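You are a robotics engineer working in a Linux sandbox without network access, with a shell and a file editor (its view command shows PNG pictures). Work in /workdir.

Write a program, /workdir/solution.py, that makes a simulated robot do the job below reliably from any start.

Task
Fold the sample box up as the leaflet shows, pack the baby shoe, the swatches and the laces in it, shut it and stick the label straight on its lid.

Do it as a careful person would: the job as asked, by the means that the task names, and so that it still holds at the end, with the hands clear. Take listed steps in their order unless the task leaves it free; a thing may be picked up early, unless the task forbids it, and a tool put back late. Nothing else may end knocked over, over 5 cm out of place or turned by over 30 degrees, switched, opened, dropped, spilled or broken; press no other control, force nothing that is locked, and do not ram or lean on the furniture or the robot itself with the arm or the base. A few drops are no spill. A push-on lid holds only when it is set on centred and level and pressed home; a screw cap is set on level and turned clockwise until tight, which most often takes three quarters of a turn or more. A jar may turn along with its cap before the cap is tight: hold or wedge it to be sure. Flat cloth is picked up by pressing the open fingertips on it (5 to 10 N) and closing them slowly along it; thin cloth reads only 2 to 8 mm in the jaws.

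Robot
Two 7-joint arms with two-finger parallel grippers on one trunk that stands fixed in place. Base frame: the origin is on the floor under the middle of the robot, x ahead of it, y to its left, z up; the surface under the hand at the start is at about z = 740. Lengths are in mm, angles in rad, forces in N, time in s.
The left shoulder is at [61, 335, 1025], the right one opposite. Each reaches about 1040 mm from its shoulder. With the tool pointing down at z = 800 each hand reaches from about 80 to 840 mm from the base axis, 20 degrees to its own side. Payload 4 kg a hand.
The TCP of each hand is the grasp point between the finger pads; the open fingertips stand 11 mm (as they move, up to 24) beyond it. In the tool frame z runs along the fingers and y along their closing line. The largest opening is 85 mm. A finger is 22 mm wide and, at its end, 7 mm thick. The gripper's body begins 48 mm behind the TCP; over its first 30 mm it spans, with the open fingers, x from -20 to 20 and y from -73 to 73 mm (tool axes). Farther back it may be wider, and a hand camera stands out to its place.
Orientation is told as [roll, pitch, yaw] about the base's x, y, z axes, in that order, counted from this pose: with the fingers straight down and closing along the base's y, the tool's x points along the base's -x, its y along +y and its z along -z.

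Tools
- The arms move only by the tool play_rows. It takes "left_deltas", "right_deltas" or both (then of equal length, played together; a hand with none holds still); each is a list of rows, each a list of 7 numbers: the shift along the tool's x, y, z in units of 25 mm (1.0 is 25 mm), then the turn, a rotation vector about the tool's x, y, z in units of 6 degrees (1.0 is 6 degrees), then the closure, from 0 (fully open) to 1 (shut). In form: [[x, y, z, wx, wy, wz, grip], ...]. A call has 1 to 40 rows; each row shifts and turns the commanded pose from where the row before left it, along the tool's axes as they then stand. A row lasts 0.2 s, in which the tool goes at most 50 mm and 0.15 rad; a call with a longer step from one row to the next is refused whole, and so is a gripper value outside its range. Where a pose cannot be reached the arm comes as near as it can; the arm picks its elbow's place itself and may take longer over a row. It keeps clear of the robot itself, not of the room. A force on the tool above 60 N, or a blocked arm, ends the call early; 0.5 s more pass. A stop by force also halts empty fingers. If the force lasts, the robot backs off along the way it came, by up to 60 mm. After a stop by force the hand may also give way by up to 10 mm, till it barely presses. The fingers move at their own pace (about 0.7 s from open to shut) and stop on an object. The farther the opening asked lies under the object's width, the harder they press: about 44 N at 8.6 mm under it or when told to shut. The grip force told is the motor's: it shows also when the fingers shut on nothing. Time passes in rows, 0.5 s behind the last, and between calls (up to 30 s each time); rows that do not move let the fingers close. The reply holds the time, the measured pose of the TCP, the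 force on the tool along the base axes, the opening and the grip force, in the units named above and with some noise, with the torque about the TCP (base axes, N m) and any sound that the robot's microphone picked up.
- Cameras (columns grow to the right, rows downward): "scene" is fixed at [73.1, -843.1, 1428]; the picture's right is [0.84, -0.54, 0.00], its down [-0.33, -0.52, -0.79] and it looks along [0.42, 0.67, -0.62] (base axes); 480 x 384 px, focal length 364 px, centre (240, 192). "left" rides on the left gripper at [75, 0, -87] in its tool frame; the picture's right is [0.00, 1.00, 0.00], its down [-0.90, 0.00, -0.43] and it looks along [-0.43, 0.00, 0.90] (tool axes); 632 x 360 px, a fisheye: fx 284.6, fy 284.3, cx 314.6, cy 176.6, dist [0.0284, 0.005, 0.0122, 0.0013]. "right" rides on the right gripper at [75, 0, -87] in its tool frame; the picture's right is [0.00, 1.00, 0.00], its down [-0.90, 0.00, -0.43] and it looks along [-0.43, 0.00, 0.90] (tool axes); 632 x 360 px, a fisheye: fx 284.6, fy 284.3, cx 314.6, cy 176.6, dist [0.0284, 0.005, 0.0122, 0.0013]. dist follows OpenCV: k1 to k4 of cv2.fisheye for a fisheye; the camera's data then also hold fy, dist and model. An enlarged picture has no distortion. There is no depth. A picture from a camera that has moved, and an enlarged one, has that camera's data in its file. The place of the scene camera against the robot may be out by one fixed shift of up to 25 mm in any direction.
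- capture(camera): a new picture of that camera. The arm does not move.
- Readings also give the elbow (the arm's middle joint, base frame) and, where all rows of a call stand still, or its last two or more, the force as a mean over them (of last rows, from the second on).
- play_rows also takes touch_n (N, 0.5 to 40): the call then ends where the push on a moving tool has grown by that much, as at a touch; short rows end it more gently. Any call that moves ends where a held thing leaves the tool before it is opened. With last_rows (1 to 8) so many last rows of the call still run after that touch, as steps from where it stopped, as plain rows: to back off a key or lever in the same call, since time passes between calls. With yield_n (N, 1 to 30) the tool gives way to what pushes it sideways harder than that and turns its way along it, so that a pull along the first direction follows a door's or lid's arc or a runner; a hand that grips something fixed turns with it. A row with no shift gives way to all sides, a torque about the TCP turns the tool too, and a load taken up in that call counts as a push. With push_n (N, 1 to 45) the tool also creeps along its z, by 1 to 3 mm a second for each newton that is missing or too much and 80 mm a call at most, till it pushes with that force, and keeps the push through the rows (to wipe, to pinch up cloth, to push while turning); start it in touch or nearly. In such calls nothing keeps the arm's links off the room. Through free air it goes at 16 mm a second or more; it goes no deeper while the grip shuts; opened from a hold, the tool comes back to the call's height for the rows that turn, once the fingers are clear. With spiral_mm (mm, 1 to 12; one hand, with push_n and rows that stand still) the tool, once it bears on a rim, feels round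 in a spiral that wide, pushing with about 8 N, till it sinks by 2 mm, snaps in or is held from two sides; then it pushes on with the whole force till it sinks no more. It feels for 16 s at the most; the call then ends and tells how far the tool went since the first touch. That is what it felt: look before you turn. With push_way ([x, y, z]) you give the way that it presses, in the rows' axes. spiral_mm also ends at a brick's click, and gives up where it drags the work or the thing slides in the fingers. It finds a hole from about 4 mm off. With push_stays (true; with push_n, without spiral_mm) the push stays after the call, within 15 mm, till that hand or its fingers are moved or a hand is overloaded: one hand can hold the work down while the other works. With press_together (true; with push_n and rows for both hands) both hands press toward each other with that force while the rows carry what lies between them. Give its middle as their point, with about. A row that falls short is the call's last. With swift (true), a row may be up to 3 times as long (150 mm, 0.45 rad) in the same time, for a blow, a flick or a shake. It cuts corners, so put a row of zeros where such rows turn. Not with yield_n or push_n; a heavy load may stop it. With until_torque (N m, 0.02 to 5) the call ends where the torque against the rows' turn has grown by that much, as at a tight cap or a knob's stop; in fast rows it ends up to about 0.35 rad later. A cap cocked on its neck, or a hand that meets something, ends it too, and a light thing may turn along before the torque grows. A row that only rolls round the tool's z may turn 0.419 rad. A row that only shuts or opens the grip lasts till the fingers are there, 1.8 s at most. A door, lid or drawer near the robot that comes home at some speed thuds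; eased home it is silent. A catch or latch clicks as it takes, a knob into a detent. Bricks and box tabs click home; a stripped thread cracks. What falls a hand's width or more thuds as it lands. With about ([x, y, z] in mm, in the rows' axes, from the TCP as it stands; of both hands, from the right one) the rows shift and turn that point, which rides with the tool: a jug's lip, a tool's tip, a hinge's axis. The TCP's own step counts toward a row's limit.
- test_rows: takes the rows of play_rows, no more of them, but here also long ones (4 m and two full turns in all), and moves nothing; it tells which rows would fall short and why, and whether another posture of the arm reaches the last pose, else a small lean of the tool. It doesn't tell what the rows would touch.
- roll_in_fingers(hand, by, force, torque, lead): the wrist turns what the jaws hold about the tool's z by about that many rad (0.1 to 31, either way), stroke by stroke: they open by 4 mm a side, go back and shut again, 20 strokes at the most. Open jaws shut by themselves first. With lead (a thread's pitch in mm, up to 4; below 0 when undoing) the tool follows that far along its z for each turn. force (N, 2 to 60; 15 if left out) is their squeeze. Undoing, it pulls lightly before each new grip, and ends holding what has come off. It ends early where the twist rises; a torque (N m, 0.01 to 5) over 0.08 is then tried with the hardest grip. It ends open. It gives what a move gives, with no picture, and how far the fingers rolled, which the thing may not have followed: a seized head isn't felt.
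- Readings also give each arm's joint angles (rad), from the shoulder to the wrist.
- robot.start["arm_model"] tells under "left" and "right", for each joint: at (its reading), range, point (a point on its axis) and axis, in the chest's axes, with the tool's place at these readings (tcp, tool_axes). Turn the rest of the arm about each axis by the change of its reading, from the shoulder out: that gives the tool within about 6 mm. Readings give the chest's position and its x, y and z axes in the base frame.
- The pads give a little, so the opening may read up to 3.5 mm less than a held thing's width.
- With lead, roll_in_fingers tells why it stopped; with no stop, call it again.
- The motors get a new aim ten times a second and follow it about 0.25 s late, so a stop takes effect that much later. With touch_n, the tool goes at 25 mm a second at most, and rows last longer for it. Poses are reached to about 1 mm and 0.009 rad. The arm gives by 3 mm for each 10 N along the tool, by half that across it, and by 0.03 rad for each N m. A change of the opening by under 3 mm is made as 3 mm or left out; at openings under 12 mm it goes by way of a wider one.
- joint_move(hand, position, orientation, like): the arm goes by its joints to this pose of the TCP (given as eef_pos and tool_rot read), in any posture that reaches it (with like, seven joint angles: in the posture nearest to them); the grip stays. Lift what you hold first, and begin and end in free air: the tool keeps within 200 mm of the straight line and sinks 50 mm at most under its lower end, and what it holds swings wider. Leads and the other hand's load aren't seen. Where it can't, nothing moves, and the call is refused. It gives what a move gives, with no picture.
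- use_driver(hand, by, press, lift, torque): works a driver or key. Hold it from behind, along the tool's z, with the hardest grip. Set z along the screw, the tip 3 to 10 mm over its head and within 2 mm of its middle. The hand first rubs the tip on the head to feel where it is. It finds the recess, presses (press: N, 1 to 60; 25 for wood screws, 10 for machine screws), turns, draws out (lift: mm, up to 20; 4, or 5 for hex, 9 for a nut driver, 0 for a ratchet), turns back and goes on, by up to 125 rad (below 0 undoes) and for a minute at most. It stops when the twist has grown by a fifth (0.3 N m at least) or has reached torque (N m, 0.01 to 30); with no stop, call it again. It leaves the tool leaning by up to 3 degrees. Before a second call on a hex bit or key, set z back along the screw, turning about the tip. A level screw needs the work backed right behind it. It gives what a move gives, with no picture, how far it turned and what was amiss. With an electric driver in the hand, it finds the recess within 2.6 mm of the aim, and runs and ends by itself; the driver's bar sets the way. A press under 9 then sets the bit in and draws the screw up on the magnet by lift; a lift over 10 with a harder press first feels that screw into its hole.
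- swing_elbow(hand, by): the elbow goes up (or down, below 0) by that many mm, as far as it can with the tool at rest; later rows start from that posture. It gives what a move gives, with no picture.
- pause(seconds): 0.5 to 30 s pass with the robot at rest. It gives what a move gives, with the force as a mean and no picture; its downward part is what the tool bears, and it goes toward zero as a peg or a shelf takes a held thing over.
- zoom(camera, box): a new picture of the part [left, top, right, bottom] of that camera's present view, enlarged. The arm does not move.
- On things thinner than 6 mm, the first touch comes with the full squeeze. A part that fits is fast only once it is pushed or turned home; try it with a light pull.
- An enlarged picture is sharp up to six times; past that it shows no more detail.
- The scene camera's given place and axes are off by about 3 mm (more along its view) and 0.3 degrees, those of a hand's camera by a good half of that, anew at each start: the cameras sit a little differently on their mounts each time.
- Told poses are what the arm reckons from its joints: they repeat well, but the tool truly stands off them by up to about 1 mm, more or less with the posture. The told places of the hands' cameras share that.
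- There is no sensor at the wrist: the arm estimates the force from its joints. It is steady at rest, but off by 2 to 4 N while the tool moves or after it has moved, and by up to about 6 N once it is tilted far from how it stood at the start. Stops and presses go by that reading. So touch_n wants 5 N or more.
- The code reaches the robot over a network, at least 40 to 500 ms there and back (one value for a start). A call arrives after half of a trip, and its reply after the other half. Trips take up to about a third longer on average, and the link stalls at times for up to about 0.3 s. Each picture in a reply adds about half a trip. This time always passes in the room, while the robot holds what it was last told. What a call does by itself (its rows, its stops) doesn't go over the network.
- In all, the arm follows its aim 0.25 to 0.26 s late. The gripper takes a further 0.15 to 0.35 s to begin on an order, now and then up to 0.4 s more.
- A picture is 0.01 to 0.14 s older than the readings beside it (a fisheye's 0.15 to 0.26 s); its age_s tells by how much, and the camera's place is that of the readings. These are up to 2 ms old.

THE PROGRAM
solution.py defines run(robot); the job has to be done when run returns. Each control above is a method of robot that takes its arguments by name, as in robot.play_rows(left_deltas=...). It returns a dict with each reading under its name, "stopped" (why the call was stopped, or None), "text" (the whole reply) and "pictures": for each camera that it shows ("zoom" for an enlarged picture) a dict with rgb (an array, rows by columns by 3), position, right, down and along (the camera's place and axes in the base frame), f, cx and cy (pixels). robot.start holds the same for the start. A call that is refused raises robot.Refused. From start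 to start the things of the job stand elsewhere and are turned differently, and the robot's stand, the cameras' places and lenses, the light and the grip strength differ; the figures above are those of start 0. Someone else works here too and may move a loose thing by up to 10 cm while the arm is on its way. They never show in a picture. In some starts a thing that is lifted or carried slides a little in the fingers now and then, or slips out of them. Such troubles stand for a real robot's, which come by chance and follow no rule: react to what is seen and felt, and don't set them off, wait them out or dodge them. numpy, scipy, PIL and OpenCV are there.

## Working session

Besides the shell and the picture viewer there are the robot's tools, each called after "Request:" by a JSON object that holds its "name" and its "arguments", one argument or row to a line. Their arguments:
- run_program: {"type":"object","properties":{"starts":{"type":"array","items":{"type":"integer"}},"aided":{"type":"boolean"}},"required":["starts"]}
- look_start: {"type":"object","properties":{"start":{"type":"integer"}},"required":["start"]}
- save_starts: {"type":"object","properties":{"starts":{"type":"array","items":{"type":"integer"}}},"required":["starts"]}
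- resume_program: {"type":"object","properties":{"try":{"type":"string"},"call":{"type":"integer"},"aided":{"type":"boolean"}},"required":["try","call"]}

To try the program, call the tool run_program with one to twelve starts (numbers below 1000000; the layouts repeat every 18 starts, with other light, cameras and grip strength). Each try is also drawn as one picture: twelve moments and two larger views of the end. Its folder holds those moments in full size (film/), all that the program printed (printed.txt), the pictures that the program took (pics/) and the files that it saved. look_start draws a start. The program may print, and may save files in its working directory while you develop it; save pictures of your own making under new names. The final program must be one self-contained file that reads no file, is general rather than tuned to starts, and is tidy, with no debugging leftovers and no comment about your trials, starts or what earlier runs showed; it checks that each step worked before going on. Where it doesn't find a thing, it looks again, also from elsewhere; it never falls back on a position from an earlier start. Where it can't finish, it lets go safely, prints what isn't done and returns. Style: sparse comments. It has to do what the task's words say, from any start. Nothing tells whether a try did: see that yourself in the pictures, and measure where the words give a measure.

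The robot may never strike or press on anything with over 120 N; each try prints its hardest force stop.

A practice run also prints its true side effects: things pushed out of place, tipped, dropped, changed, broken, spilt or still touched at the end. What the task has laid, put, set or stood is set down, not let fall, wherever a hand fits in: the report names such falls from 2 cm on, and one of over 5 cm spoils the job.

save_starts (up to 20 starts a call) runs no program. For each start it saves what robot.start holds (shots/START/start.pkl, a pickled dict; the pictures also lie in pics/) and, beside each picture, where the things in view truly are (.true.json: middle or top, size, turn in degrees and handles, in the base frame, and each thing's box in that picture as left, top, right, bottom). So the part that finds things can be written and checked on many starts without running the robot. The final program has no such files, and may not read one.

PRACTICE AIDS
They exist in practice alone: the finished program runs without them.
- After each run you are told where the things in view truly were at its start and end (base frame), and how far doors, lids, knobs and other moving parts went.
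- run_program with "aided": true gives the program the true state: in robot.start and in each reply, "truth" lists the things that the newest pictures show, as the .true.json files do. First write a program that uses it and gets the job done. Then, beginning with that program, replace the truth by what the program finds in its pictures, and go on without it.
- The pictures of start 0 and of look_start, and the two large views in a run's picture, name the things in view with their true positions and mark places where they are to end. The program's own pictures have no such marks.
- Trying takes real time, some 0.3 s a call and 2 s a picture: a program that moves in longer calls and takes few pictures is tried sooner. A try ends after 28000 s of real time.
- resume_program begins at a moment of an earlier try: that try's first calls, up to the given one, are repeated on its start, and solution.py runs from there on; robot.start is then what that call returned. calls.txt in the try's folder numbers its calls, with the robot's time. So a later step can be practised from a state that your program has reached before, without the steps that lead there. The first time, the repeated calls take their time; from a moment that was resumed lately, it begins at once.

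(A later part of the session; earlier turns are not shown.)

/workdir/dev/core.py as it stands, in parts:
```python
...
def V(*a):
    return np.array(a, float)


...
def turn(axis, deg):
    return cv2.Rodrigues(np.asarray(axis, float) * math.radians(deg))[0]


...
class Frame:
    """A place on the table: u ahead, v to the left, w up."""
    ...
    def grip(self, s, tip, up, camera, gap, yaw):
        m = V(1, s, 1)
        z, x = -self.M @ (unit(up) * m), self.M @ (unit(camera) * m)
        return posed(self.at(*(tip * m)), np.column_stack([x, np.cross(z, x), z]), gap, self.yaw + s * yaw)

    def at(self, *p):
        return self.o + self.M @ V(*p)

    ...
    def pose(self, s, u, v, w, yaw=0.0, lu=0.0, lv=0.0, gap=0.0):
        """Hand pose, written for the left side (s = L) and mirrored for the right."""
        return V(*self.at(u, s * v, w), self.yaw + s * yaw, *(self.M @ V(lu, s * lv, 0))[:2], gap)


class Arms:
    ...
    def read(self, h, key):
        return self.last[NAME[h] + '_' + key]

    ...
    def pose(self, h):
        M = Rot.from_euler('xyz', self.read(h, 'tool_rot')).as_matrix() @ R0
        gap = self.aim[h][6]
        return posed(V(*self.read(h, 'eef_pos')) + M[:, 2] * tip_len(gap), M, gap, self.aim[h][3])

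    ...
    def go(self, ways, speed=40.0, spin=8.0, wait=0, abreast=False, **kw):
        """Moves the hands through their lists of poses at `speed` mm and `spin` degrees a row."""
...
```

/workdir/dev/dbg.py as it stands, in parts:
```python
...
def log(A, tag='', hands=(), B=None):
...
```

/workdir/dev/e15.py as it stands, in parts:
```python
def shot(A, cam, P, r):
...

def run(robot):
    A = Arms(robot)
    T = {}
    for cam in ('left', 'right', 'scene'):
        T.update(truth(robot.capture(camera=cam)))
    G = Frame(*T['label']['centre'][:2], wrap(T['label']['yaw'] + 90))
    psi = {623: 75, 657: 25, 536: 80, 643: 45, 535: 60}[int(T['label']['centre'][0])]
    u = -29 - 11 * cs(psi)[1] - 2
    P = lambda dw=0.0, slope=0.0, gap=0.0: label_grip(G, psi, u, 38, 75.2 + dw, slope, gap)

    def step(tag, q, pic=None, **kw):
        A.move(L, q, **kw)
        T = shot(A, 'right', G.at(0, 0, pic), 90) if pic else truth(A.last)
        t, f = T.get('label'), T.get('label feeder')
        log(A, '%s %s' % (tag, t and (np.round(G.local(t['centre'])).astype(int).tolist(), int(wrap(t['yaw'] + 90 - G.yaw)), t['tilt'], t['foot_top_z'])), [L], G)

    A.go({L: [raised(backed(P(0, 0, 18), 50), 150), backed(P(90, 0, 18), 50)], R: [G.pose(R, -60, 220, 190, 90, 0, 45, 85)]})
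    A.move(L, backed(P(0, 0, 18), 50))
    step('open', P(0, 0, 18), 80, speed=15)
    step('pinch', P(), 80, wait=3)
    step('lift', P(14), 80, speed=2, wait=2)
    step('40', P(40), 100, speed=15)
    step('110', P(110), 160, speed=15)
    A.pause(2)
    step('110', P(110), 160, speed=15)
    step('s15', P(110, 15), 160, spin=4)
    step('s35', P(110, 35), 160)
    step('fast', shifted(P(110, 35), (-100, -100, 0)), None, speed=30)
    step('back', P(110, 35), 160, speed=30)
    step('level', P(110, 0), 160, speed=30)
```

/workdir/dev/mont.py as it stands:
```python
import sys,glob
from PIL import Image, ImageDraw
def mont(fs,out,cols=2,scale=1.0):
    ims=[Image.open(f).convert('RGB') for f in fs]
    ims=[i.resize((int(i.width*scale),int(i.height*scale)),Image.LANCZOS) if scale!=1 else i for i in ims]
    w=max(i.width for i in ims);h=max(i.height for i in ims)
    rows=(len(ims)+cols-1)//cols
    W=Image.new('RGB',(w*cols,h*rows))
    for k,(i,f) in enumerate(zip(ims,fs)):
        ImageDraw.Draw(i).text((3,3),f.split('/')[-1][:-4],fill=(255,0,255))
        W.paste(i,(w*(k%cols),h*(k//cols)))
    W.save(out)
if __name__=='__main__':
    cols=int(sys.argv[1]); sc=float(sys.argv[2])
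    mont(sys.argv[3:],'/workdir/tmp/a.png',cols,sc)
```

View /workdir/tmp/leaf.png

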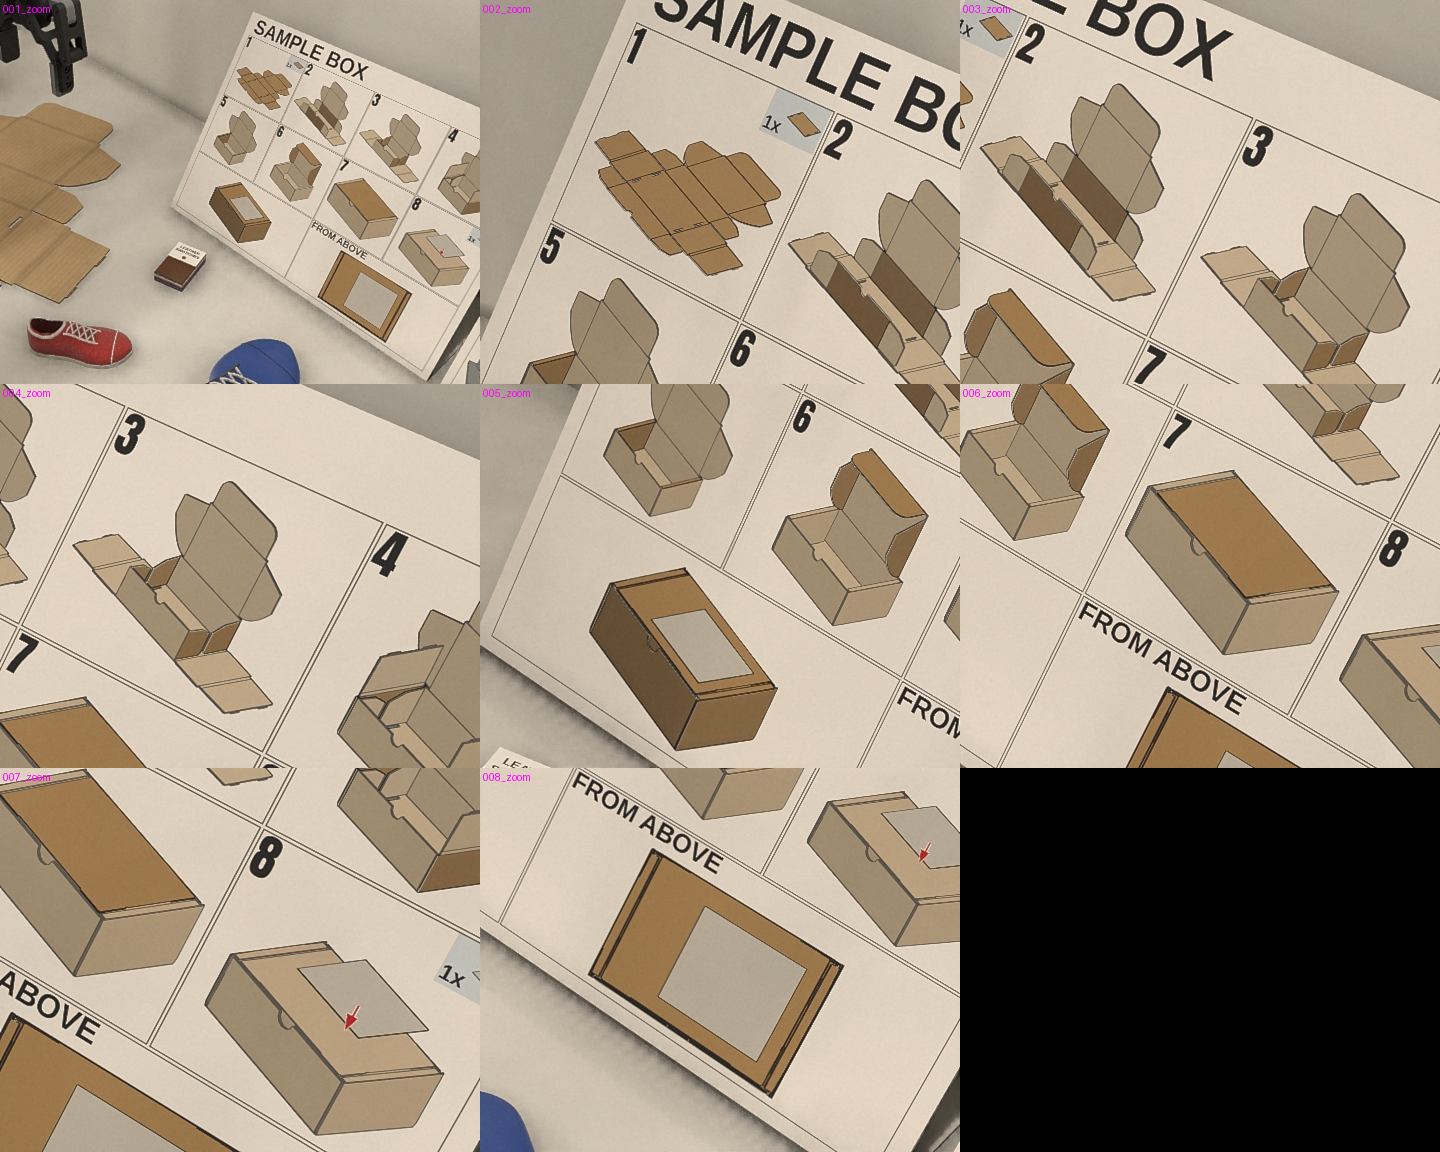

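```bash
cd /workdir; tail -4 runs/040_start12/calls.txt; python3 - <<'EOF'
s=open('/workdir/dev/e15.py').read()
head=s[:s.index('def run')]
open('/workdir/dev/r7.py','w').write(head+'''
def run(robot):
    A = Arms(robot)
    B = Frame(461, 16, 0)

    def G(h, v, w, lift=0, pitch=0):
        F = Frame(461, 16, 0)
        F.M = F.M @ turn((0, -1, 0), pitch)
        F.o = B.at(0, 0, 45 + lift) - F.M @ V(0, 0, 45)
        q = F.grip(h, V(0, v, w), V(0, 1, 0.0), V(0.5, 0, 0.866), 45, 120 - pitch)
        return q

    def G0(h, v, lift=0, pitch=0):
        q = B.pose(h, 0, v, 48 + lift, 115 - pitch, 0, 72, 45)
        return q
    A.go({h: [G0(h, 170, 120), G0(h, 120), G0(h, 100)] for h in (L, R)})
    A.go({h: [G0(h, 84)] for h in (L, R)}, speed=4, wait=2)
    log(A, 'squeeze', [L, R], B)
    A.go({h: [G0(h, 84, 90)] for h in (L, R)}, speed=10, abreast=True)
    for p in (30, 60, 90, 120):
        A.go({h: [G0(h, 84, 90, p)] for h in (L, R)}, spin=5, wait=3)
        T = shot(A, 'scene', B.at(0, 0, 135), 130)
        log(A, 'p%d %s' % (p, T.get('label')), [L, R], B)
''')
EOF
dev/mk.sh dev/core.py dev/cam.py dev/dbg.py dev/ops.py dev/label.py dev/r7.py
```

```text
249 383.3 s play_rows
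250 385.3 s play_rows
251 385.4 s capture
252 385.6 s zoom
```

Request:
{"name": "resume_program", "arguments": {
  "try": "040_start12",
  "call": 252,
  "aided": true
}}

```text
start 12: the program ran to its end; ended at 406 s after 15 calls; force stops 0; side effects: sample box right side is still touched; sample box left side is still touched; picture: runs/041_start12/film.png
truly, at the start (base frame, mm): sample box middle [532.0, 60.0, 741.0], turned -81.0 degrees; baby shoe middle [625.0, -255.0, 762.0], turned -11.0 degrees; sample box inside top [536.0, 60.0, 743.0], turned -81.0 degrees; swatches middle [333.0, -173.0, 748.0], turned 163.0 degrees; laces middle [340.0, 398.0, 749.0], turned -23.0 degrees; label middle [623.0, 323.0, 815.0], turned -94.0 degrees; label feeder middle [660.0, 321.0, 777.0], turned -94.0 degrees; sample box left inner wall middle [500.0, 259.0, 741.0], turned to 0.0 degrees (shut 90.0, open 0.0); sample box left wall top middle [506.0, 222.0, 741.0], turned to 0.0 degrees (shut 90.0, open 0.0); sample box left outer wall middle [512.0, 186.0, 741.0], turned to 0.0 degrees (shut 90.0, open 0.0); sample box right wall top middle [559.0, -103.0, 741.0], turned to 0.0 degrees (shut 90.0, open 0.0); sample box left back ear middle [609.0, 192.0, 741.0], turned to 0.0 degrees (shut 90.0, open 0.0); sample box right inner wall middle [565.0, -139.0, 741.0], turned to 0.0 degrees (shut 90.0, open 0.0); sample box right outer wall middle [553.0, -66.0, 741.0], turned to 0.0 degrees (shut 90.0, open 0.0); sample box right front ear middle [456.0, -73.0, 741.0], turned to -0.0 degrees (shut 90.0, open 0.0); sample box right back ear middle [647.0, -42.0, 741.0], turned to 0.0 degrees (shut 90.0, open 0.0)
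truly, at the end (base frame, mm): sample box middle [501.0, 15.0, 897.0], turned -90.0 degrees; baby shoe middle [625.0, -255.0, 762.0], turned -11.0 degrees; sample box inside top [498.0, 15.0, 900.0], turned -90.0 degrees; laces middle [340.0, 398.0, 749.0], turned -23.0 degrees; label middle [443.0, -9.0, 862.0], turned -93.0 degrees; sample box right outer wall middle [471.0, -77.0, 879.0], turned to 90.4 degrees (shut 90.0, open 0.0); sample box left outer wall middle [471.0, 109.0, 883.0], turned to 90.4 degrees (shut 90.0, open 0.0); sample box right inner wall middle [470.0, -70.0, 879.0], turned to 94.1 degrees (shut 90.0, open 0.0); sample box left inner wall middle [470.0, 102.0, 882.0], turned to 92.0 degrees (shut 90.0, open 0.0); sample box right wall top middle [441.0, -73.0, 864.0], turned to 85.2 degrees (shut 90.0, open 0.0); sample box left wall top middle [441.0, 105.0, 867.0], turned to 87.3 degrees (shut 90.0, open 0.0); sample box lid middle [443.0, 16.0, 867.0], turned to 91.3 degrees (shut 90.0, open 0.0); sample box back wall middle [442.0, 15.0, 937.0], turned to 90.8 degrees (shut 90.0, open 0.0); sample box front wall middle [501.0, 17.0, 824.0], turned to 89.6 degrees (shut 90.0, open 0.0); label feeder middle [660.0, 321.0, 777.0], turned -94.0 degrees; football boot middle [483.0, -408.0, 775.0], turned 90.0 degrees
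truly, parts that move: sample box left inner wall turns from 90 (shut) to 0 (open) degrees: 0 at the start, 0 to 92 on the way, 92 at the end; sample box left wall top turns from 90 (shut) to 0 (open) degrees: 0 at the start, 0 to 87.6 on the way, 87.3 at the end; sample box left outer wall turns from 90 (shut) to 0 (open) degrees: 0 at the start, 0 to 90.4 on the way, 90.4 at the end; sample box right wall top turns from 90 (shut) to 0 (open) degrees: 0 at the start, 0 to 85.5 on the way, 85.2 at the end; sample box left back ear turns from 90 (shut) to 0 (open) degrees: 0 at the start, 0 to 0 on the way, 0 at the end; sample box right inner wall turns from 90 (shut) to 0 (open) degrees: 0 at the start, 0 to 94.1 on the way, 94.1 at the end; sample box right outer wall turns from 90 (shut) to 0 (open) degrees: 0 at the start, 0 to 90.4 on the way, 90.4 at the end; sample box right front ear turns from 90 (shut) to 0 (open) degrees: -0 at the start, -0 to 90.9 on the way, 90.9 at the end
squeeze t392 l[3.4 94.8 49.2] d[-3 -11 -1] f[-3 15 4] w47 r[1.7 -94.1 48.6] d[-2 10 -1] f[0 -19 6] w47 box472,17,741,-2/0 Lid91 LFe91 RFe91 LO90 LT87 LI92 RO90 RT85 RI94 LW103 RW101
p30 {'name': 'label', 'centre': [455.0, -9.0, 895.0], 'size': [100.0, 92.0, 0.0], 'yaw': -86.0, 'tilt': 32, 'foot_top_z': [868.0, 921.0]} t397 l[3.5 96.1 136.0] d[-4 -12 2] f[-2 16 -1] w48 r[4.5 -95.8 134.6] d[-5 12 3] f[3 -20 0] w47 box491,17,838,0/30
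p60 {'name': 'label', 'centre': [440.0, -10.0, 885.0], 'size': [100.0, 92.0, 0.0], 'yaw': -88.0, 'tilt': 63, 'foot_top_z': [840.0, 929.0]} t400 l[2.5 93.8 136.7] d[-3 -10 1] f[-2 13 -2] w47 r[2.8 -93.2 135.1] d[-3 9 3] f[2 -17 -0] w48 B91 T88
p90 {'name': 'label', 'centre': [439.0, -10.0, 873.0], 'size': [100.0, 92.0, 0.0], 'yaw': -90.0, 'tilt': 92, 'foot_top_z': [823.0, 923.0]} t403 l[1.8 90.1 137.6] d[-2 -6 0] f[-2 8 -0] w48 r[2.3 -90.3 136.2] d[-2 6 2] f[3 -12 -1] w48
p120 {'name': 'label', 'centre': [443.0, -9.0, 862.0], 'size': [100.0, 92.0, 0.0], 'yaw': -93.0, 'tilt': 120, 'foot_top_z': [819.0, 906.0]} t405 l[1.8 89.1 138.7] d[-2 -5 -1] f[-2 6 -0] w47 r[1.3 -88.4 136.5] d[-1 4 1] f[3 -9 0] w48 box501,15,897,0/118
```

```bash
cd /workdir; P=runs/041_start12/pics; python3 dev/mont.py 2 1.0 $(ls $P/*zoom.png | tail -2)
```

```text
(no output)
```

View /workdir/tmp/a.png

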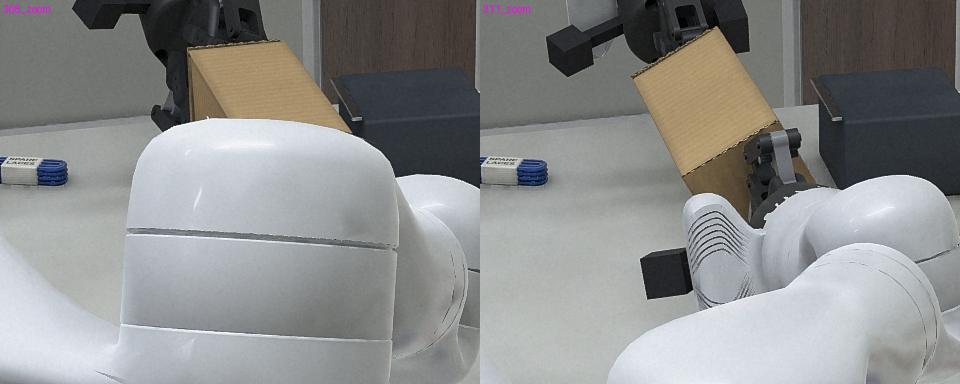

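```bash
cd /workdir; cat dev/fold.py dev/pack.py dev/e9.py dev/r1.py dev/aid.py
```

```text
# ---------------------------------------------------------------- folding
def span(a, b, step):
    return np.linspace(a, b, int(abs(b - a) / step) + 2)[1:]


def front_grip(B, h, a, gap=0.0):
    e = V(-cs(a)[0], 0, cs(a)[1])
    return B.grip(h, V(-64, 50, 1.4) + 43 * e, e, (0, -1, 0), gap, 90)


def lid_grip(B, h, a, gap=0.0, bend=0.0):
    wall, e, v = V(cs(a)[0], 0, cs(a)[1]), V(cs(a + bend)[0], 0, cs(a + bend)[1]), V(0, 1, 0)
    c, s = cs(80)
    return B.grip(h, V(64, 62, 1.4) + 68.3 * wall + 110 * e, c * e + s * v, c * v - s * e, gap, 270)


def raise_front(A, B):
    h = R if B.at(-235, 0, 0)[1] > 0 else L
    hold = B.pose(-h, 10, -25, CARD + 2.8, 180, lu=8, lv=25)
    C = Crease(B, h, (-64, 30), (-1, 0), 90)
    travel(A, {-h: raised(hold, 6), h: raised(C.corner(0, 74.5), 6)}, 80)
    see(A, 'front wall')
    press(A, -h, hold, 26, 6 * C.out)
    peel(A, h, C, 67.5, lambda a: 13 - a / 14, 3.5, (20, 82))
    A.pause(2)
    A.move(h, C.tip(45, 80), backed(front_grip(B, h, 64, 64), 45), front_grip(B, h, 64, 64), speed=25)
    log(A, 'at wall %d' % h, [h], B)
    A.move(h, front_grip(B, h, 64), wait=3)
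    A.move(-h, backed(hold, 60), Frame(445, 0, 0).pose(-h, 60, 330, 220, 220, lv=45))
    log(A, 'pinched', [h], B)
    return h


def between(B, D, t):
    return Frame(*(B.o + (D.o - B.o) * t)[:2], B.yaw + (D.yaw - B.yaw) * t)


def raise_back(A, B, D, h):
    E = Frame(445, 0, 0)
    air = E.tilted(305, -16)
    A.go({h: [front_grip(B.tilted(240, 0), h, 56), front_grip(air, h, 25)], -h: [backed(lid_grip(air, -h, 0, 85), 100)]}, speed=35)
    see(A, 'back wall', 'lid')
    log(A, 'air', [h, -h], E)
    air = E.tilted(305, -21)
    A.move(-h, backed(lid_grip(air, -h, -2, 85), 90), lid_grip(air, -h, -2, 85), speed=30)
    log(A, 'air', [], E)
    A.move(-h, lid_grip(air, -h, -2), wait=3, speed=10)
    log(A, 'lid', [h, -h], E)

    def carry(start, end, n):
        """Both hands: share of the way to D, lift, pitch, front wall, back wall, lid."""
        path = [(between(E, D, t).tilted(lift, pitch), f, b, lid) for t, lift, pitch, f, b, lid in np.linspace(start, end, n + 1)[1:]]
        A.go({h: [front_grip(F, h, f) for F, f, b, lid in path], -h: [lid_grip(F, -h, b, 0, lid) for F, f, b, lid in path]},
             abreast=True, speed=35)
        return end

    now = (0, 305, -21, 20, -2, 0)
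    now = carry(now, (0, 130, 25, 143, 25, 0), 16)
    log(A, 'front over', [h, -h], E)
    A.pause(10)
    now = carry(now, (1, 70, 0, 90, 75, 0), 10)
    now = carry(now, (1, 0, 0, 80, 105, 0), 7)
    log(A, 'up', [h, -h], D)
    now = carry(now, (1, 0, 0, 76, 138, -40), 8)
    log(A, 'over', [h, -h], D)
    A.pause(2)
    now = carry(now, (1, 0, 0, 100, 90, -42), 8)
    now = carry(now, (1, 0, 0, 90, 88, -20), 3)
    bear(A, -h, 15)
    log(A, 'back', [h, -h], D)
    A.move(h, front_grip(D, h, 90, 30), wait=2)
    A.move(h, backed(A.aim[h], 60))
    log(A, 'free', [-h], D)


def ear_pose(B, s, end, a):
    c, sn = cs(a)
    off = 1.4 + 11 * abs(c) + 6 * max(sn, 0)
    return B.pose(s, end * (66 - 46 * sn + off * c), 90 + 46 * c + off * sn, np.interp(a, (0, 150), (24, 14)), 0, -2 - 12 * end * min(a / 90, 1), 25)


def behind_ear(B, s, end):
    return B.pose(s, 90 * end - 3, 139, 26, 8, -8 * end, 25)


def fold_ear(A, B, s, end):
    first = behind_ear(B, s, end)
    A.move(s, backed(first, 65), first, *(ear_pose(B, s, end, a) for a in span(-10, 172, 20)), speed=30, wait=10)
    log(A, 'ear', [s], B)
    A.move(s, ear_pose(B, s, end, 130), ear_pose(B, s, end, 90), B.pose(s, end * 5, 120, 30, 0, -4 * end, 25), B.pose(s, 0, 160, 90, 0, 0, 25))
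    log(A, 'off', [], B)


def erect_front(A, B, s):
    way = [B.pose(s, u, 55, w, 0, 0, 10) for u, w in ((-60, 110), (-110, 95), (-105, 45), (-74, 45))]
    A.move(s, *way, speed=30, wait=3)
    log(A, 'erect', [s], B)
    A.move(s, shifted(way[-1], B.M @ V(-12, 0, 0)), speed=5)
    A.move(s, way[1])
    log(A, 'erected', [], B)


def astride(B, s, v, w, lean, gap, tilt=20.0):
    """Jaws across the side wall, leaning outward by `lean` and toward the robot by `tilt`."""
    (c, sn), up, front = cs(tilt), V(0, *cs(90 - lean)), V(-1, 0, 0)
    return B.grip(s, V(1.4 * tilt, v, w), c * up + sn * front, c * front - sn * up, gap, 0)


def straddle(B, s, outer, inner, d, lean, gap=None):
    """The inner fingertip on the inner wall, d from the hem, and the outer one against the outer wall."""
    c, sn = cs(lean)
    tip = V(93.3, 1.4) + 68 * cs(outer) + 6.8 * cs(outer + 10) + d * cs(inner) + 1.4 * cs(inner - 90)
    if gap is None:
        n = cs(outer - 90)
        gap = (2 - (tip - (93.3, 1.4)) @ n) / (V(c, -sn) @ n)
    return astride(B, s, *(tip + gap / 2 * V(c, -sn) + 3 * V(sn, c)), lean, gap)


def hem_grip(B, s, outer, inner, gap=0.0):
    """The pinch on the inner wall, with the outer and the inner wall at these angles to the table."""
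    hem = V(93.3, 1.4) + 68 * cs(outer) + 6.8 * cs(0.85 * outer + 0.15 * inner)
    return B.pose(s, 0, *(hem + 43 * cs(inner)), 0, 0, 90 - inner, gap)


def fold_ears(A, B, s):
    travel(A, {s: backed(behind_ear(B, s, -1), 65)}, 110)
    see(A, NAME[s] + ' front ear', NAME[s] + ' back ear')
    fold_ear(A, B, s, -1)
    fold_ear(A, B, s, 1)
    if s == R:
        erect_front(A, B, s)


def lift_side(A, B, s):
    name = NAME[s]
    C = Crease(B, s, (0, 168.1), (0, 1), 0)
    A.move(s, C.tip(60, 100), raised(C.corner(0, 73), 8))
    log(A, 'ears', [s], B)
    see(A, name + ' inner wall', name + ' outer wall', name + ' wall top')
    peel(A, s, C, 66, lambda a: 11 - a / 20, 2.5, (20, 92))
    A.move(s, C.tip(45, 80), backed(hem_grip(B, s, 0, 64, 72), 45), hem_grip(B, s, 0, 64, 72), speed=25)
    log(A, 'hem', [s], B)
    A.move(s, hem_grip(B, s, 0, 64), wait=3)
    log(A, 'pinched', [s], B)
    A.move(s, *(hem_grip(B, s, a, 64 + a / 2) for a in span(0, 76, 15)), speed=20)
    log(A, 'lifted', [s], B)
    A.move(s, hem_grip(B, s, 45, 82), hem_grip(B, s, 45, 82, 40), backed(hem_grip(B, s, 45, 82, 40), 45), speed=20)
    log(A, 'let go', [s], B)


def roll_side(A, B, s):
    A.move(s, astride(B, s, 215, 130, 25, 40), astride(B, s, 205, 72, 42, 40))
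    A.move(s, *(straddle(B, s, *p) for p in ((40, 82, 34, 45, 40), (58, 104, 34, 45, 45), (74, 122, 38, 48, 55), (80, 138, 45, 48, 62))), speed=15)
    log(A, 'astride', [s], B)
    A.move(s, *(straddle(B, s, *p) for p in ((83, 152, 45, 45), (84, 166, 44, 40), (84, 180, 42, 32), (85, 200, 41, 22), (86, 220, 40, 12))), speed=6, spin=4)
    log(A, 'level', [s], B)
    A.move(s, *(straddle(B, s, *p) for p in ((88, 240, 40, 4), (90, 255, 42, 0))), speed=5, spin=4)
    log(A, 'down', [s], B)
    if A.force(s)[2] > 20:
        return False
    A.move(s, astride(B, s, 87.5, 18, 0, 15), speed=5)
    log(A, 'deep', [s], B)
    A.move(s, astride(B, s, 88, 6, 0, 15), speed=3)
    log(A, 'palm', [s], B)
    bear(A, s, 30)
    log(A, 'palm', [s], B)
    A.move(s, shifted(A.aim[s], 2 * s * B.M[:, 1], 0), wait=2)
    log(A, 'squeezed', [s], B)
    bear(A, s, 42)
    log(A, 'pressed', [s], B)
    A.move(s, shifted(A.aim[s], gap=14), wait=2)
    log(A, 'loose', [s], B)
    A.move(s, astride(B, s, 90, 40, 0, 14), speed=10)
    log(A, 'up', [s], B)
    A.move(s, astride(B, s, 90, 40, 0, 30), wait=2)
    log(A, 'open', [s], B)
    survey(A, 'side')
    return SEEN.get(NAME[s] + ' wall top', 0) > 70


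def wall_grip(B, s, gap=0.0):
    return B.pose(s, -10, 90, 48, 0, 0, 0, gap)


# ---------------------------------------------------------------- packing
def upright(p, w, yaw, gap):
    return V(p[0], p[1], TABLE + w, yaw, 0, 0, gap)


def lane(B, h, yaw, gap):
    return B.pose(h, -20, 250, 140, yaw, gap=gap)


def pick(A, B, h, p, along, w, gap, middle):
    yaw = h * middle + wrap(along - h * middle, 180)
    at = upright(p, w, yaw, gap)
    A.move(h, raised(at, 140 - w), raised(at, 50), speed=45)
    A.settle(h)
    A.move(h, at, speed=20)
    A.move(h, shifted(at, gap=0), wait=3)
    log(A, 'gripped', [h])
    A.move(h, raised(A.aim[h], 140 - w), speed=25)
    log(A, 'lifted', [h])


def stow(A, B, h, yaw, v, w, u0, u1, lean):
    gap = min(85, A.width(h) + 9)
    P = lambda u, dw, gap=0.0: backed(B.pose(h, u, v, CARD + w, yaw, lean, 0, gap), dw)
    A.move(h, lane(B, h, yaw, 0), P(u0, 120), P(u0, 75))
    A.move(h, P(u0, 12), speed=15)
    A.move(h, P(u0, 2), P(u1, 2), speed=6)
    log(A, 'slid', [h], B)
    A.move(h, P(u1, 0), speed=6)
    A.move(h, P(u1, 0, gap), wait=2)
    A.move(h, P(u1, 120, gap), speed=20)
    log(A, 'out', [h], B)


def steady_tray(A, B):
    q = B.pose(L, -10, 81, 75.8, 0, 0, 45)
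    A.move(L, raised(q, 40), raised(q, 8))
    press(A, L, q, 10)
    log(A, 'steady', [L], B)


# ---------------------------------------------------------------- shutting
def lid_axes(bend):
    c, s = cs(bend)
    return V(-s, 0, c), V(-c, 0, -s)


def top_grip(B, h, bend, gap, v=-40.0):
    """Jaws across the tuck flap, on the other hand's half."""
    u, _, w = V(64, 0, 69.7) + 140 * lid_axes(bend)[0]
    return B.pose(h, u, v, w, 270, 0, 24, gap)


def wing_grip(B, s, bend, out, ahead, gap, station=92.0):
    """Jaws across the lid from its side; `out` and `ahead` place the front fingertip from the wing's crease."""
    (e, n), v = lid_axes(bend), V(0, 1, 0)
    c, sn = cs(68)
    tip = V(64, 82 + out, 69.7) + station * e + (ahead - gap / 2) * n
    return B.grip(s, tip, c * e + sn * v, c * v - sn * e, gap, 270)


def fold_wing(A, B, s, rest):
    A.go({-s: [shifted(top_grip(B, -s, rest, 75, 115), B.M @ V(12, 0, 0))], s: [wing_grip(B, s, 0, 100, 0, 44)]})
    A.move(-s, shifted(top_grip(B, -s, rest, 75), B.M @ V(12, 0, 0)), speed=25)
    A.move(-s, top_grip(B, -s, rest, 0), wait=3)
    log(A, 'top', [-s], B)
    A.move(-s, *(raised(top_grip(B, -s, a, 0), -3) for a in span(rest, 0, 10)), speed=15)
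    bear(A, -s, 12)
    log(A, 'upright', [-s], B)
    A.move(s, wing_grip(B, s, 0, 85, -26, 44), wing_grip(B, s, 0, 36, -24, 44), speed=25)
    way = [wing_grip(B, s, 0, *p, 44) for p in ((36, 0), (28, 18), (14, 29), (0, 33), (-13, 30), (-23, 23))]
    A.move(s, *way[:2], speed=12)
    log(A, 'wing 45', [s, -s], B)
    A.move(s, *way[2:4], speed=12)
    log(A, 'wing 90', [s, -s], B)
    A.move(s, *way[4:], speed=12)
    log(A, 'wing 135', [s, -s], B)
    A.move(s, wing_grip(B, s, 0, -22, 12, 22), wing_grip(B, s, 0, -20, 1, 0), speed=6, wait=6)
    log(A, 'wing flat', [s, -s], B)
    A.move(-s, top_grip(B, -s, 0, 30), wait=2)
    A.move(-s, raised(top_grip(B, -s, 0, 30, -10), 65), speed=25)
    survey(A, 'flat')


def tuck_pose(B, bend, fold, t=34.0, extra=0.0):
    (e, n), (d, inward) = lid_axes(bend), lid_axes(bend + fold)
    lean = -np.interp(bend + fold, (100, 170), (0, 14))
    x = lid_axes(90 - lean)[0]
    tip = V(64, -35, 69.7) + 123.7 * e + t * d - (1.4 + 10 * abs(inward @ x) - extra) * inward
    return B.pose(R, *tip, 180, lean, 8)


def run(robot):
    A = Arms(robot)
    B = true_frame(A)
    D = true_landing(A, B)
    h = raise_front(A, B)
    if A.width(h) < 1.5 and hasattr(robot, 'pause') and 'fake' not in str(type(robot)).lower():
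        return
    raise_back(A, B, D, h)
    B = true_frame(A) if 'fake' not in str(type(robot)).lower() else D
    fold_ears(A, B, h)
    A.move(-h, raised(lid_grip(D, -h, 93, 0, -10), -8), speed=15)
    bear(A, -h, 18)
    log(A, 'held', [-h], B)
    lift_side(A, B, h)
    roll_side(A, B, h)


def run(robot):
    A = Arms(robot)
    B = true_frame(A)
    see(A, 'right inner wall', 'right wall top', 'right outer wall')
    if not roll_side(A, B, R):
        return
    B = true_frame(A)
    A.move(R, B.pose(R, -10, 90, 48, 0, 0, 8, 30), B.pose(R, -10, 90, 48, 0, 0, 0, 30))
    A.move(R, wall_grip(B, R), wait=3)
    bear(A, R, 20)
    log(A, 'wall held', [R, L], B)
    A.move(L, raised(A.aim[L], 9))
    A.settle(L)
    A.move(L, *(lid_grip(B, L, 88, 0, b) for b in (-20, -35, -50)), speed=20, wait=8)
    log(A, 'lid back', [L], B)
    A.move(L, lid_grip(B, L, 88, 0, -25), lid_grip(B, L, 88, 50, -25), backed(lid_grip(B, L, 88, 50, -25), 100))
    survey(A, 'lid free')
    B = true_frame(A)
    fold_ears(A, B, L)
    lift_side(A, B, L)
    roll_side(A, B, L)


EDGE = {514: 283, 467: 275, 400: 245, 384: 215, 404: 215, 510: 380, 490: 370, 369: 220, 387: 243, 373: 210, 495: 365, 408: 250,
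        532: 283, 376: 215, 499: 305, 439: 305, 431: 283}


def true_landing(A, B):
    T = {}
    for cam in ('left', 'right', 'scene'):
        T.update(truth(A.robot.capture(camera=cam)))
    g = np.linspace(-0.5, 0.5, 9)
    P = np.array([Frame(*t['centre'][:2], t['yaw']).at(t['size'][0] * i, t['size'][1] * j, 0)[:2] for n, t in T.items()
                  if 'size' in t and 'centre' in t and not n.startswith('sample') for i in g for j in g])
    edge = EDGE.get(int(B.o[0]), B.o[0] - 150)
    dist = lambda q, c, h: np.linalg.norm(np.maximum(abs(q - c) - h, 0), axis=-1).min()
    best = (-1e9,)
    for yaw in range(-20, 21, 5):
        for x in range(max(int(edge) + 85, 400), 481, 10):
            for y in range(-100, 121, 10):
                F = Frame(x, y, yaw)
                q = (P - F.o[:2]) @ F.M[:2, :2]
                d = min(dist(q, V(0, 0), V(66, 237)), dist(q, V(0, 255), V(30, 20)), dist(q, V(0, -255), V(30, 20)))
                best = max(best, (min(d, 30) - 0.6 * abs(yaw) - abs(y) / 30 - abs(x - 440) / 30, x, y, yaw, d))
    print('landing', np.round(best).tolist())
    return Frame(*best[1:4])
```

```bash
cd /workdir; cat dev/lay.py dev/tools.py dev/fake.py dev/kin.py dev/land.py; cut -c1-210 runs/026_start12/printed.txt | head -70
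```

```text
from tools import *
HALF=[(-131.5,0),(-131.5,90),(-129,90),(-126,124),(-112,149),(-66,149),(-65.5,161),(-61,161),(-59.5,234),(59.5,234),(61,161),(65.5,161),(66,149),(112,149),(126,124),(129,90),(137,84),(155,120),(188,141),(231,141),(249,83),(256,78),(300,78),(318,55),(318,0)]
OUT=HALF+[(u,-v) for u,v in HALF[::-1]]
def things(s):
    T={}
    for c in ('scene','left','right'):
        for t in json.load(open('/workdir/shots/%d/pics/000_%s.true.json'%(s,c)))['things']: T[t['name']]=t
    return T
if __name__=='__main__':
  ims=[]
  for s in range(18):
    pic=load('/workdir/shots/%d/pics/000_scene'%s)
    sc=0.3
    img=plane(pic,(0,0,740),(0,-1,0),(-1,0,0),(-600,650),(-1000,-100),sc)
    im=Image.fromarray(img); d=ImageDraw.Draw(im)
    px=lambda x,y:((600-y)*sc,(1000-x)*sc)
    T=things(s)
    for n,t in T.items():
        if n=='sample box':
            F=Frame(*t['centre'][:2],wrap(t['yaw']+90))
            d.polygon([px(*F.at(u,v,0)[:2]) for u,v in OUT],outline=(255,0,255))
            d.text((2,2),'%d: %d,%d,%d'%(s,*t['centre'][:2],F.yaw),fill=(255,0,255))
        elif 'size' in t and 'centre' in t and not n.startswith('sample'):
            F=Frame(*t['centre'][:2],t['yaw']); a,b=t['size'][0]/2,t['size'][1]/2
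            d.polygon([px(*F.at(u,v,0)[:2]) for u,v in ((a,b),(a,-b),(-a,-b),(-a,b))],outline=(0,200,0))
    for x in range(200,1000,200): d.line([px(x,600),px(x,560)],fill=(0,0,255))
    ims.append(im)
  w,h=ims[0].size
  W=Image.new('RGB',(w*4,h*5))
  for k,i in enumerate(ims): W.paste(i,(w*(k%4),h*(k//4)))
  W.save('/workdir/tmp/a.png')
import sys,json,pickle,glob
sys.path.insert(0,'/workdir/dev')
from core import *
exec(open('/workdir/dev/cam.py').read())
from PIL import Image, ImageDraw
def load(f):
    f=f[:-4] if f.endswith('.png') else f
    p=json.load(open(f+'.json')); p['rgb']=np.array(Image.open(f+'.png').convert('RGB'))
    for k in ('position','right','down','along'): p[k]=np.array(p[k])
    return p
def plane(pic,o,ex,ey,xr,yr,s):
    xs=np.arange(xr[0],xr[1],1/s); ys=np.arange(yr[0],yr[1],1/s)
    X,Y=np.meshgrid(xs,ys)
    P=np.asarray(o)+X[...,None]*np.asarray(ex)+Y[...,None]*np.asarray(ey)
    uv=project(pic,P).astype(np.float32)
    return cv2.remap(pic['rgb'],uv[...,0]-.5,uv[...,1]-.5,cv2.INTER_CUBIC)
def grid(img,xr,yr,s,step=20):
    im=Image.fromarray(img); d=ImageDraw.Draw(im,'RGBA')
    for x in range(int(np.ceil(xr[0]/step))*step,int(xr[1]),step):
        d.line([((x-xr[0])*s,0),((x-xr[0])*s,im.height)],fill=(0,0,255,50)); d.text(((x-xr[0])*s+1,0),str(x),fill=(255,0,0))
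    for y in range(int(np.ceil(yr[0]/step))*step,int(yr[1]),step):
        d.line([(0,(y-yr[0])*s),(im.width,(y-yr[0])*s)],fill=(0,0,255,50)); d.text((0,(y-yr[0])*s+1),str(y),fill=(255,0,0))
    return im
"""Kinematic stand-in for the robot: follows rows by IK, reports limits. usage: fake.py start..."""
import sys,pickle,json,importlib.util
sys.path.insert(0,'/workdir/dev')
from kin import *
from lay import things
import os
NEAR=int(os.environ.get('NEAR',45))
class Fake:
    class Refused(Exception): pass
    def __init__(s,n):
        s.start=pickle.load(open('/workdir/shots/%d/start.pkl'%n,'rb')); s.T=list(things(n).values()); s.start['truth']=s.T
        s.K={h:Kin(h,s.start) for h in ('left','right')}; s.q={h:V(*s.start[h+'_joint angles']) for h in s.K}
        s.P={h:(V(*s.start[h+'_eef_pos']),Rot.from_euler('xyz',s.start[h+'_tool_rot']).as_matrix()@R0) for h in s.K}
        s.g={h:85. for h in s.K}; s.t=0; s.pref={h:q.copy() for h,q in s.q.items()}
    def reply(s,txt=''):
        r={'t':s.t,'stopped':None,'text':txt,'truth':s.T}
        for h in s.K:
            p,M=s.P[h]
            r.update({h+'_eef_pos':p,h+'_tool_rot':Rot.from_matrix(M@R0).as_euler('xyz'),h+'_wrist_force':[0,0,0],h+'_ft_torque':[0,0,0],h+'_gripper_width':s.g[h],h+'_joint angles':s.q[h]})
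        return r
    def body(s,h):
        p,M,ax,pt=s.K[h].fk(s.q[h]); el,wr=pt[3],p-M[:,2]*309
        t=np.linspace(0,1,14)[:,None]
        P=np.vstack([el+(wr-el)*t,wr+(p-M[:,2]*95-wr)*t,p+M@V(75,0,-90),p+M@V(0,45,-60),p+M@V(0,-45,-60),p+M@V(0,0,-25),p+M@V(0,0,10)])
        return P,np.r_[np.full(28,45.),22,22,22,25,13]
    def play_rows(s,**kw):
        txt=[]; hs=[h for h in s.K if kw.get(h+'_deltas')]; n=len(kw[hs[0]+'_deltas']); worst={h:0 for h in hs}; lim={h:set() for h in hs}; near=(999,)
        for i in range(n):
            for h in hs:
                p,M=s.P[h]; r=V(*kw[h+'_deltas'][i]); k=3 if kw.get('swift') else 1
                assert np.linalg.norm(r[:3])<=2.0*k and np.linalg.norm(r[3:6])*math.radians(6)<=0.15*k and 0<=r[6]<=1,r
                p=p+M@r[:3]*25; M=M@turn(r[3:6],6); s.g[h]=85*(1-r[6]); s.P[h]=(p,M)
                s.q[h],e,a=s.K[h].ik(p,M,s.q[h],1,15); worst[h]=max(worst[h],round(e+a*3))
                lim[h]|={i+1 for i in range(7) if min(abs(s.q[h][i]-s.K[h].lim[i]))<0.05}
            (P,r),(Q,u)=s.body('left'),s.body('right')
            d=np.linalg.norm(P[:,None]-Q[None],axis=-1)-r[:,None]-u[None]
            near=min(near,(int(d.min()),*map(int,np.unravel_index(d.argmin(),d.shape))))
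        for h in hs:
            if worst[h]>2 or lim[h]: txt.append('%s SHORT %d lim%s q%s'%(h,worst[h],sorted(lim[h]),np.degrees(s.q[h]).astype(int)))
        if near[0]<NEAR: txt.append('NEAR%s'%(near,))
        s.t+=n*0.2+0.7
        if txt: print('[!!',*txt,end=']')
        return s.reply()
    def pause(s,seconds): s.t+=seconds; return s.reply()
    def capture(s,camera): return {"truth":s.T,"pictures":s.start.get("pictures")}
    def zoom(s,**k): return {}
if __name__=='__main__':
    for n in map(int,sys.argv[1:]):
        sp=importlib.util.spec_from_file_location('sol','/workdir/solution.py'); m=importlib.util.module_from_spec(sp); sp.loader.exec_module(m)
        m.SEEN["back wall"]=80; m.log=lambda A,tag='',*a,**k:print(tag,end=';'); m.survey=lambda *a:None; m.see=lambda *a:None
        print('=== start',n); f=Fake(n); m.run(f); print('t',f.t)
import pickle,sys
sys.path.insert(0,'/workdir/dev')
from core import *
S0=pickle.load(open('/workdir/shots/0/start.pkl','rb'))
class Kin:
    def __init__(s,h,st=S0):
        m=st['arm_model'][h]; s.at=V(*m['at']); s.ax=np.array([unit(a) for a in m['axis']]); s.pt=np.array(m['point'])+V(*st['chest position'])
        s.tcp=V(*m['tcp'])+V(*st['chest position']); s.R=np.array(m['tool_axes']).T; s.lim=np.array(m['range'])
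    def fk(s,q):
        R=np.eye(3); t=np.zeros(3); ax=[];pt=[]
        for i in range(7):
            a=R@s.ax[i]; p=R@s.pt[i]+t; ax.append(a); pt.append(p)
            Q=cv2.Rodrigues(a*(q[i]-s.at[i]))[0]
            R=Q@R; t=Q@(t-p)+p
        return R@s.tcp+t,R@s.R,np.array(ax),np.array(pt)
    def ik(s,p,R,q,pref=None,n=60):
        q=q.copy()
        for _ in range(n):
            P,Q,ax,pt=s.fk(q)
            e=np.r_[(p-P)/300,rotvec(R@Q.T)]
            J=np.r_[np.cross(ax,P-pt).T/300,ax.T]
            Ji=J.T@np.linalg.inv(J@J.T+1e-4*np.eye(6))
            dq=Ji@e
            if pref is not None:
                up=np.r_[np.cross(ax[:3],pt[3]-pt[:3])[:,2]/420,0,0,0,0]
                m=0.35; g=np.maximum(0,s.lim[:,0]+m-q)-np.maximum(0,q-s.lim[:,1]+m)
                dq+=(np.eye(7)-np.linalg.pinv(J,1e-3)@J)@(up*0.02+g*0.2)*(1 if _<n-4 else 0)
            dq*=min(1,0.3/max(1e-9,abs(dq).max()))
            q=np.clip(q+dq,s.lim[:,0],s.lim[:,1])
            if abs(dq).max()<1e-4: break
        return q,np.linalg.norm(e[:3])*300,np.degrees(np.linalg.norm(e[3:]))
from lay import *
EDGE=[283,275,245,215,215,380,370,220,243,210,365,250,283,215,305,275,305,283]
def pts(t):
    F=Frame(*t['centre'][:2],t['yaw']); a,b=t['size'][0]/2,t['size'][1]/2
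    return np.array([F.at(a*i,b*j,0)[:2] for i in np.linspace(-1,1,9) for j in np.linspace(-1,1,9)])
def dist(q,c,h):
    return np.linalg.norm(np.maximum(abs(q-c)-h,0),axis=-1).min(-1)
for s in range(18):
    T=things(s)
    ob=[pts(t) for n,t in T.items() if 'size' in t and 'centre' in t and not n.startswith('sample')]
    P=np.vstack(ob); b=T['sample box']
    txt='%2d %d,%d,%d %s'%(s,*b['centre'][:2],wrap(b['yaw']+90),'' if len(ob)>4 else str([n for n,t in T.items() if 'size' in t and not n.startswith('sample')]))
    for yaw in (0,10,-10):
        best=(-1,);best2=(-1,)
        for x in range(max(EDGE[s]+75,370),481,10):
            for y in range(-120,121,10):
                F=Frame(x,y,yaw); q=(P-F.o[:2])@F.M[:2,:2]
                d=dist(q,V(0,0),V(66,237)); l=dist(q,V(0,255),V(30,20)); r=dist(q,V(0,-255),V(30,20))
                best=max(best,(int(min(d,l,r)),x,y)); best2=max(best2,(int(min(d,max(l,r))),x,y))
        txt+='  %d: %s %s'%(yaw,best,best2)
    print(txt)
astride t113 r[28.1 -96.5 85.8] d[-0 1 -1] f[3 -2 1] w62 box455,1,742,0/0 B92 Lid-10 RFe93 RBe95 RO80 RT5 RI54 RW-1
level t116 r[28.0 -82.5 52.6] d[-0 -0 -2] f[-0 1 4] w33 box455,1,741,0/0 RFe89 RO86 RT10 RI121
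down t117 r[28.0 -85.6 45.7] d[0 -2 -7] f[-1 2 12] w19 Lid-9 RFe90 RBe90 RO90 RT22 RI136
deep t119 r[29.5 -87.0 24.1] d[-1 -1 -6] f[1 2 9] w16 RT44 RI126
palm t121 r[29.2 -87.4 11.7] d[0 0 0] f[0 -0 1] w16 box455,1,742,0/0 RT49 RI124 STOP: |stopped in row 4 (right hand): the held thing left the tool; the commanded pose is now the measured one
palm t123 r[29.7 -87.4 8.5] d[-1 -0 -12] f[-7 -3 28] w16 RT71 RI103
squeezed t124 r[30.0 -90.4 8.2] d[-1 1 -12] f[-4 -2 22] w10 RT69 RI111
pressed t125 r[30.2 -90.1 8.1] d[-1 1 -19] f[-6 -7 45] w10 box456,1,742,0/0
loose t128 r[31.1 -87.7 6.5] d[-2 -2 -18] f[-6 -6 37] w14 B91 RT88 RI93 |heard: click, click
up t130 r[28.2 -90.4 39.6] d[-0 0 0] f[1 -0 -0] w14 RT87
open t131 r[28.0 -89.2 39.5] d[-0 -1 1] f[0 0 0] w30
side ALL F88 B91 Lid-8 T0 LFe? LBe? RFe90 RBe90 LO? LT? LI? RO90 RT87 RI93 LW-0 RW-1
wall held t137 r[-9.5 -89.6 47.1] d[-1 -0 -9] f[-4 -2 20] w10 l[76.8 59.8 179.7] d[-0 -0 -1] f[-2 -4 0] w3 F88 RI94
lid back t142 l[154.1 62.6 141.2] d[-1 -1 -4] f[0 -4 -2] w3 box459,5,742,0/0 B88 Lid-49 LW-2
lid free ALL F88 B89 Lid-24 T? LFe? LBe-0 RFe90 RBe? LO? LT? LI? RO90 RT87 RI93 LW-1 RW-1
not listed ('left front ear', 'left back ear')
ear t158 l[-46.1 47.4 13.5] d[-1 -1 1] f[0 -2 -1] box458,4,742,0/0 LFe171
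off t161
ear t167 l[47.2 46.4 13.5] d[-1 -0 1] f[-3 -3 -0] box459,3,742,0/0 LFe95 LBe172
off t168 box458,3,741,0/0
ears t171 l[-0.1 247.9 8.0] d[0 -0 -0] f[-1 -1 0] box458,4,742,0/0
not listed ('left inner wall', 'left outer wall', 'left wall top')
push -2.3 t174 l[-0.5 238.3 0.3] d[-0 -7 -1] f[0 9 6] r[-8.5 -91.9 46.6] d[-4 -2 -8] f[0 -1 16] w10 box458,3,741,0/0
a20 t175 l[-0.6 232.0 21.3] d[-0 -5 0] f[-1 7 2] box458,0,741,0/0 LT9 LI9
a92 t178 l[-0.4 172.9 66.7] d[-1 -0 -5] f[-2 2 12] LT6 LI81
hem t180 l[-0.3 187.0 40.9] d[0 -0 0] f[-1 -1 -0] w73 box458,1,741,0/0 LT3 LI38
pinched t182 l[1.2 186.1 40.9] d[-1 1 0] f[-1 -4 -0] w3 box458,3,741,0/0 LT7 LI56
lifted t184 l[1.4 103.9 116.6] d[-1 -2 -1] f[2 2 2] w3 box458,4,742,0/0 LBe95 LO74 LT2 LI26 RI93
let go t187 l[0.7 158.5 142.4] d[-1 -1 -1] f[-0 -1 0] w40 LI36
astride t192 l[28.8 96.4 86.1] d[-1 -1 -1] f[-3 -3 -1] w62 LO79 LT7 LI53
level t194 l[28.9 81.9 52.5] d[-1 1 -2] f[-3 -4 4] w34 box458,4,741,0/0 LFe92 LBe92 LO86 LT12 LI119
down t196 l[29.0 85.7 44.4] d[-1 2 -6] f[-4 -3 11] w18 LFe90 LBe90 LO90 LT24 LI136
deep t198 l[30.9 87.3 29.9] d[0 0 0] f[-1 -2 2] w16 box458,5,742,0/0 LT43 LI127 STOP: |stopped in row 4 (left hand): the held thing left the tool; the commanded pose is now the measured one
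palm t200 l[30.1 87.1 11.1] d[-2 1 -5] f[-2 -1 13] w16 box458,4,741,0/0 LT49 LI124
palm t202 l[29.6 87.1 8.7] d[-2 1 -13] f[-6 2 31] w16 box458,4,742,0/0 LT71 LI104
squeezed t203 l[29.5 90.1 8.2] d[-1 -0 -13] f[-6 2 28] w9 LI110
pressed t204 l[29.6 90.0 8.2] d[-2 0 -20] f[-8 5 42] w9
loose t207 l[30.6 87.3 6.3] d[-3 3 -18] f[-6 3 37] w14 LT89 LI91 |heard: click, click
up t209 l[28.2 90.1 39.7] d[-0 -0 0] f[-2 -3 0] w14 LT88
open t210 l[27.8 89.9 39.8] d[0 0 0] f[-2 -3 0] w30
side ALL F? B? Lid? T? LFe90 LBe90 RFe90 RBe90 LO90 LT88 LI92 RO90 RT87 RI93 LW? RW?
```

```bash
cd /workdir; python3 dev/mont.py 4 0.5 $(for s in 0 1 2 3 4 5 6 7 8 9 10 11 12 13 14 15 16 17 30 32 50 68; do echo shots/$s/pics/000_left.png; done)
```

```text
(no output)
```

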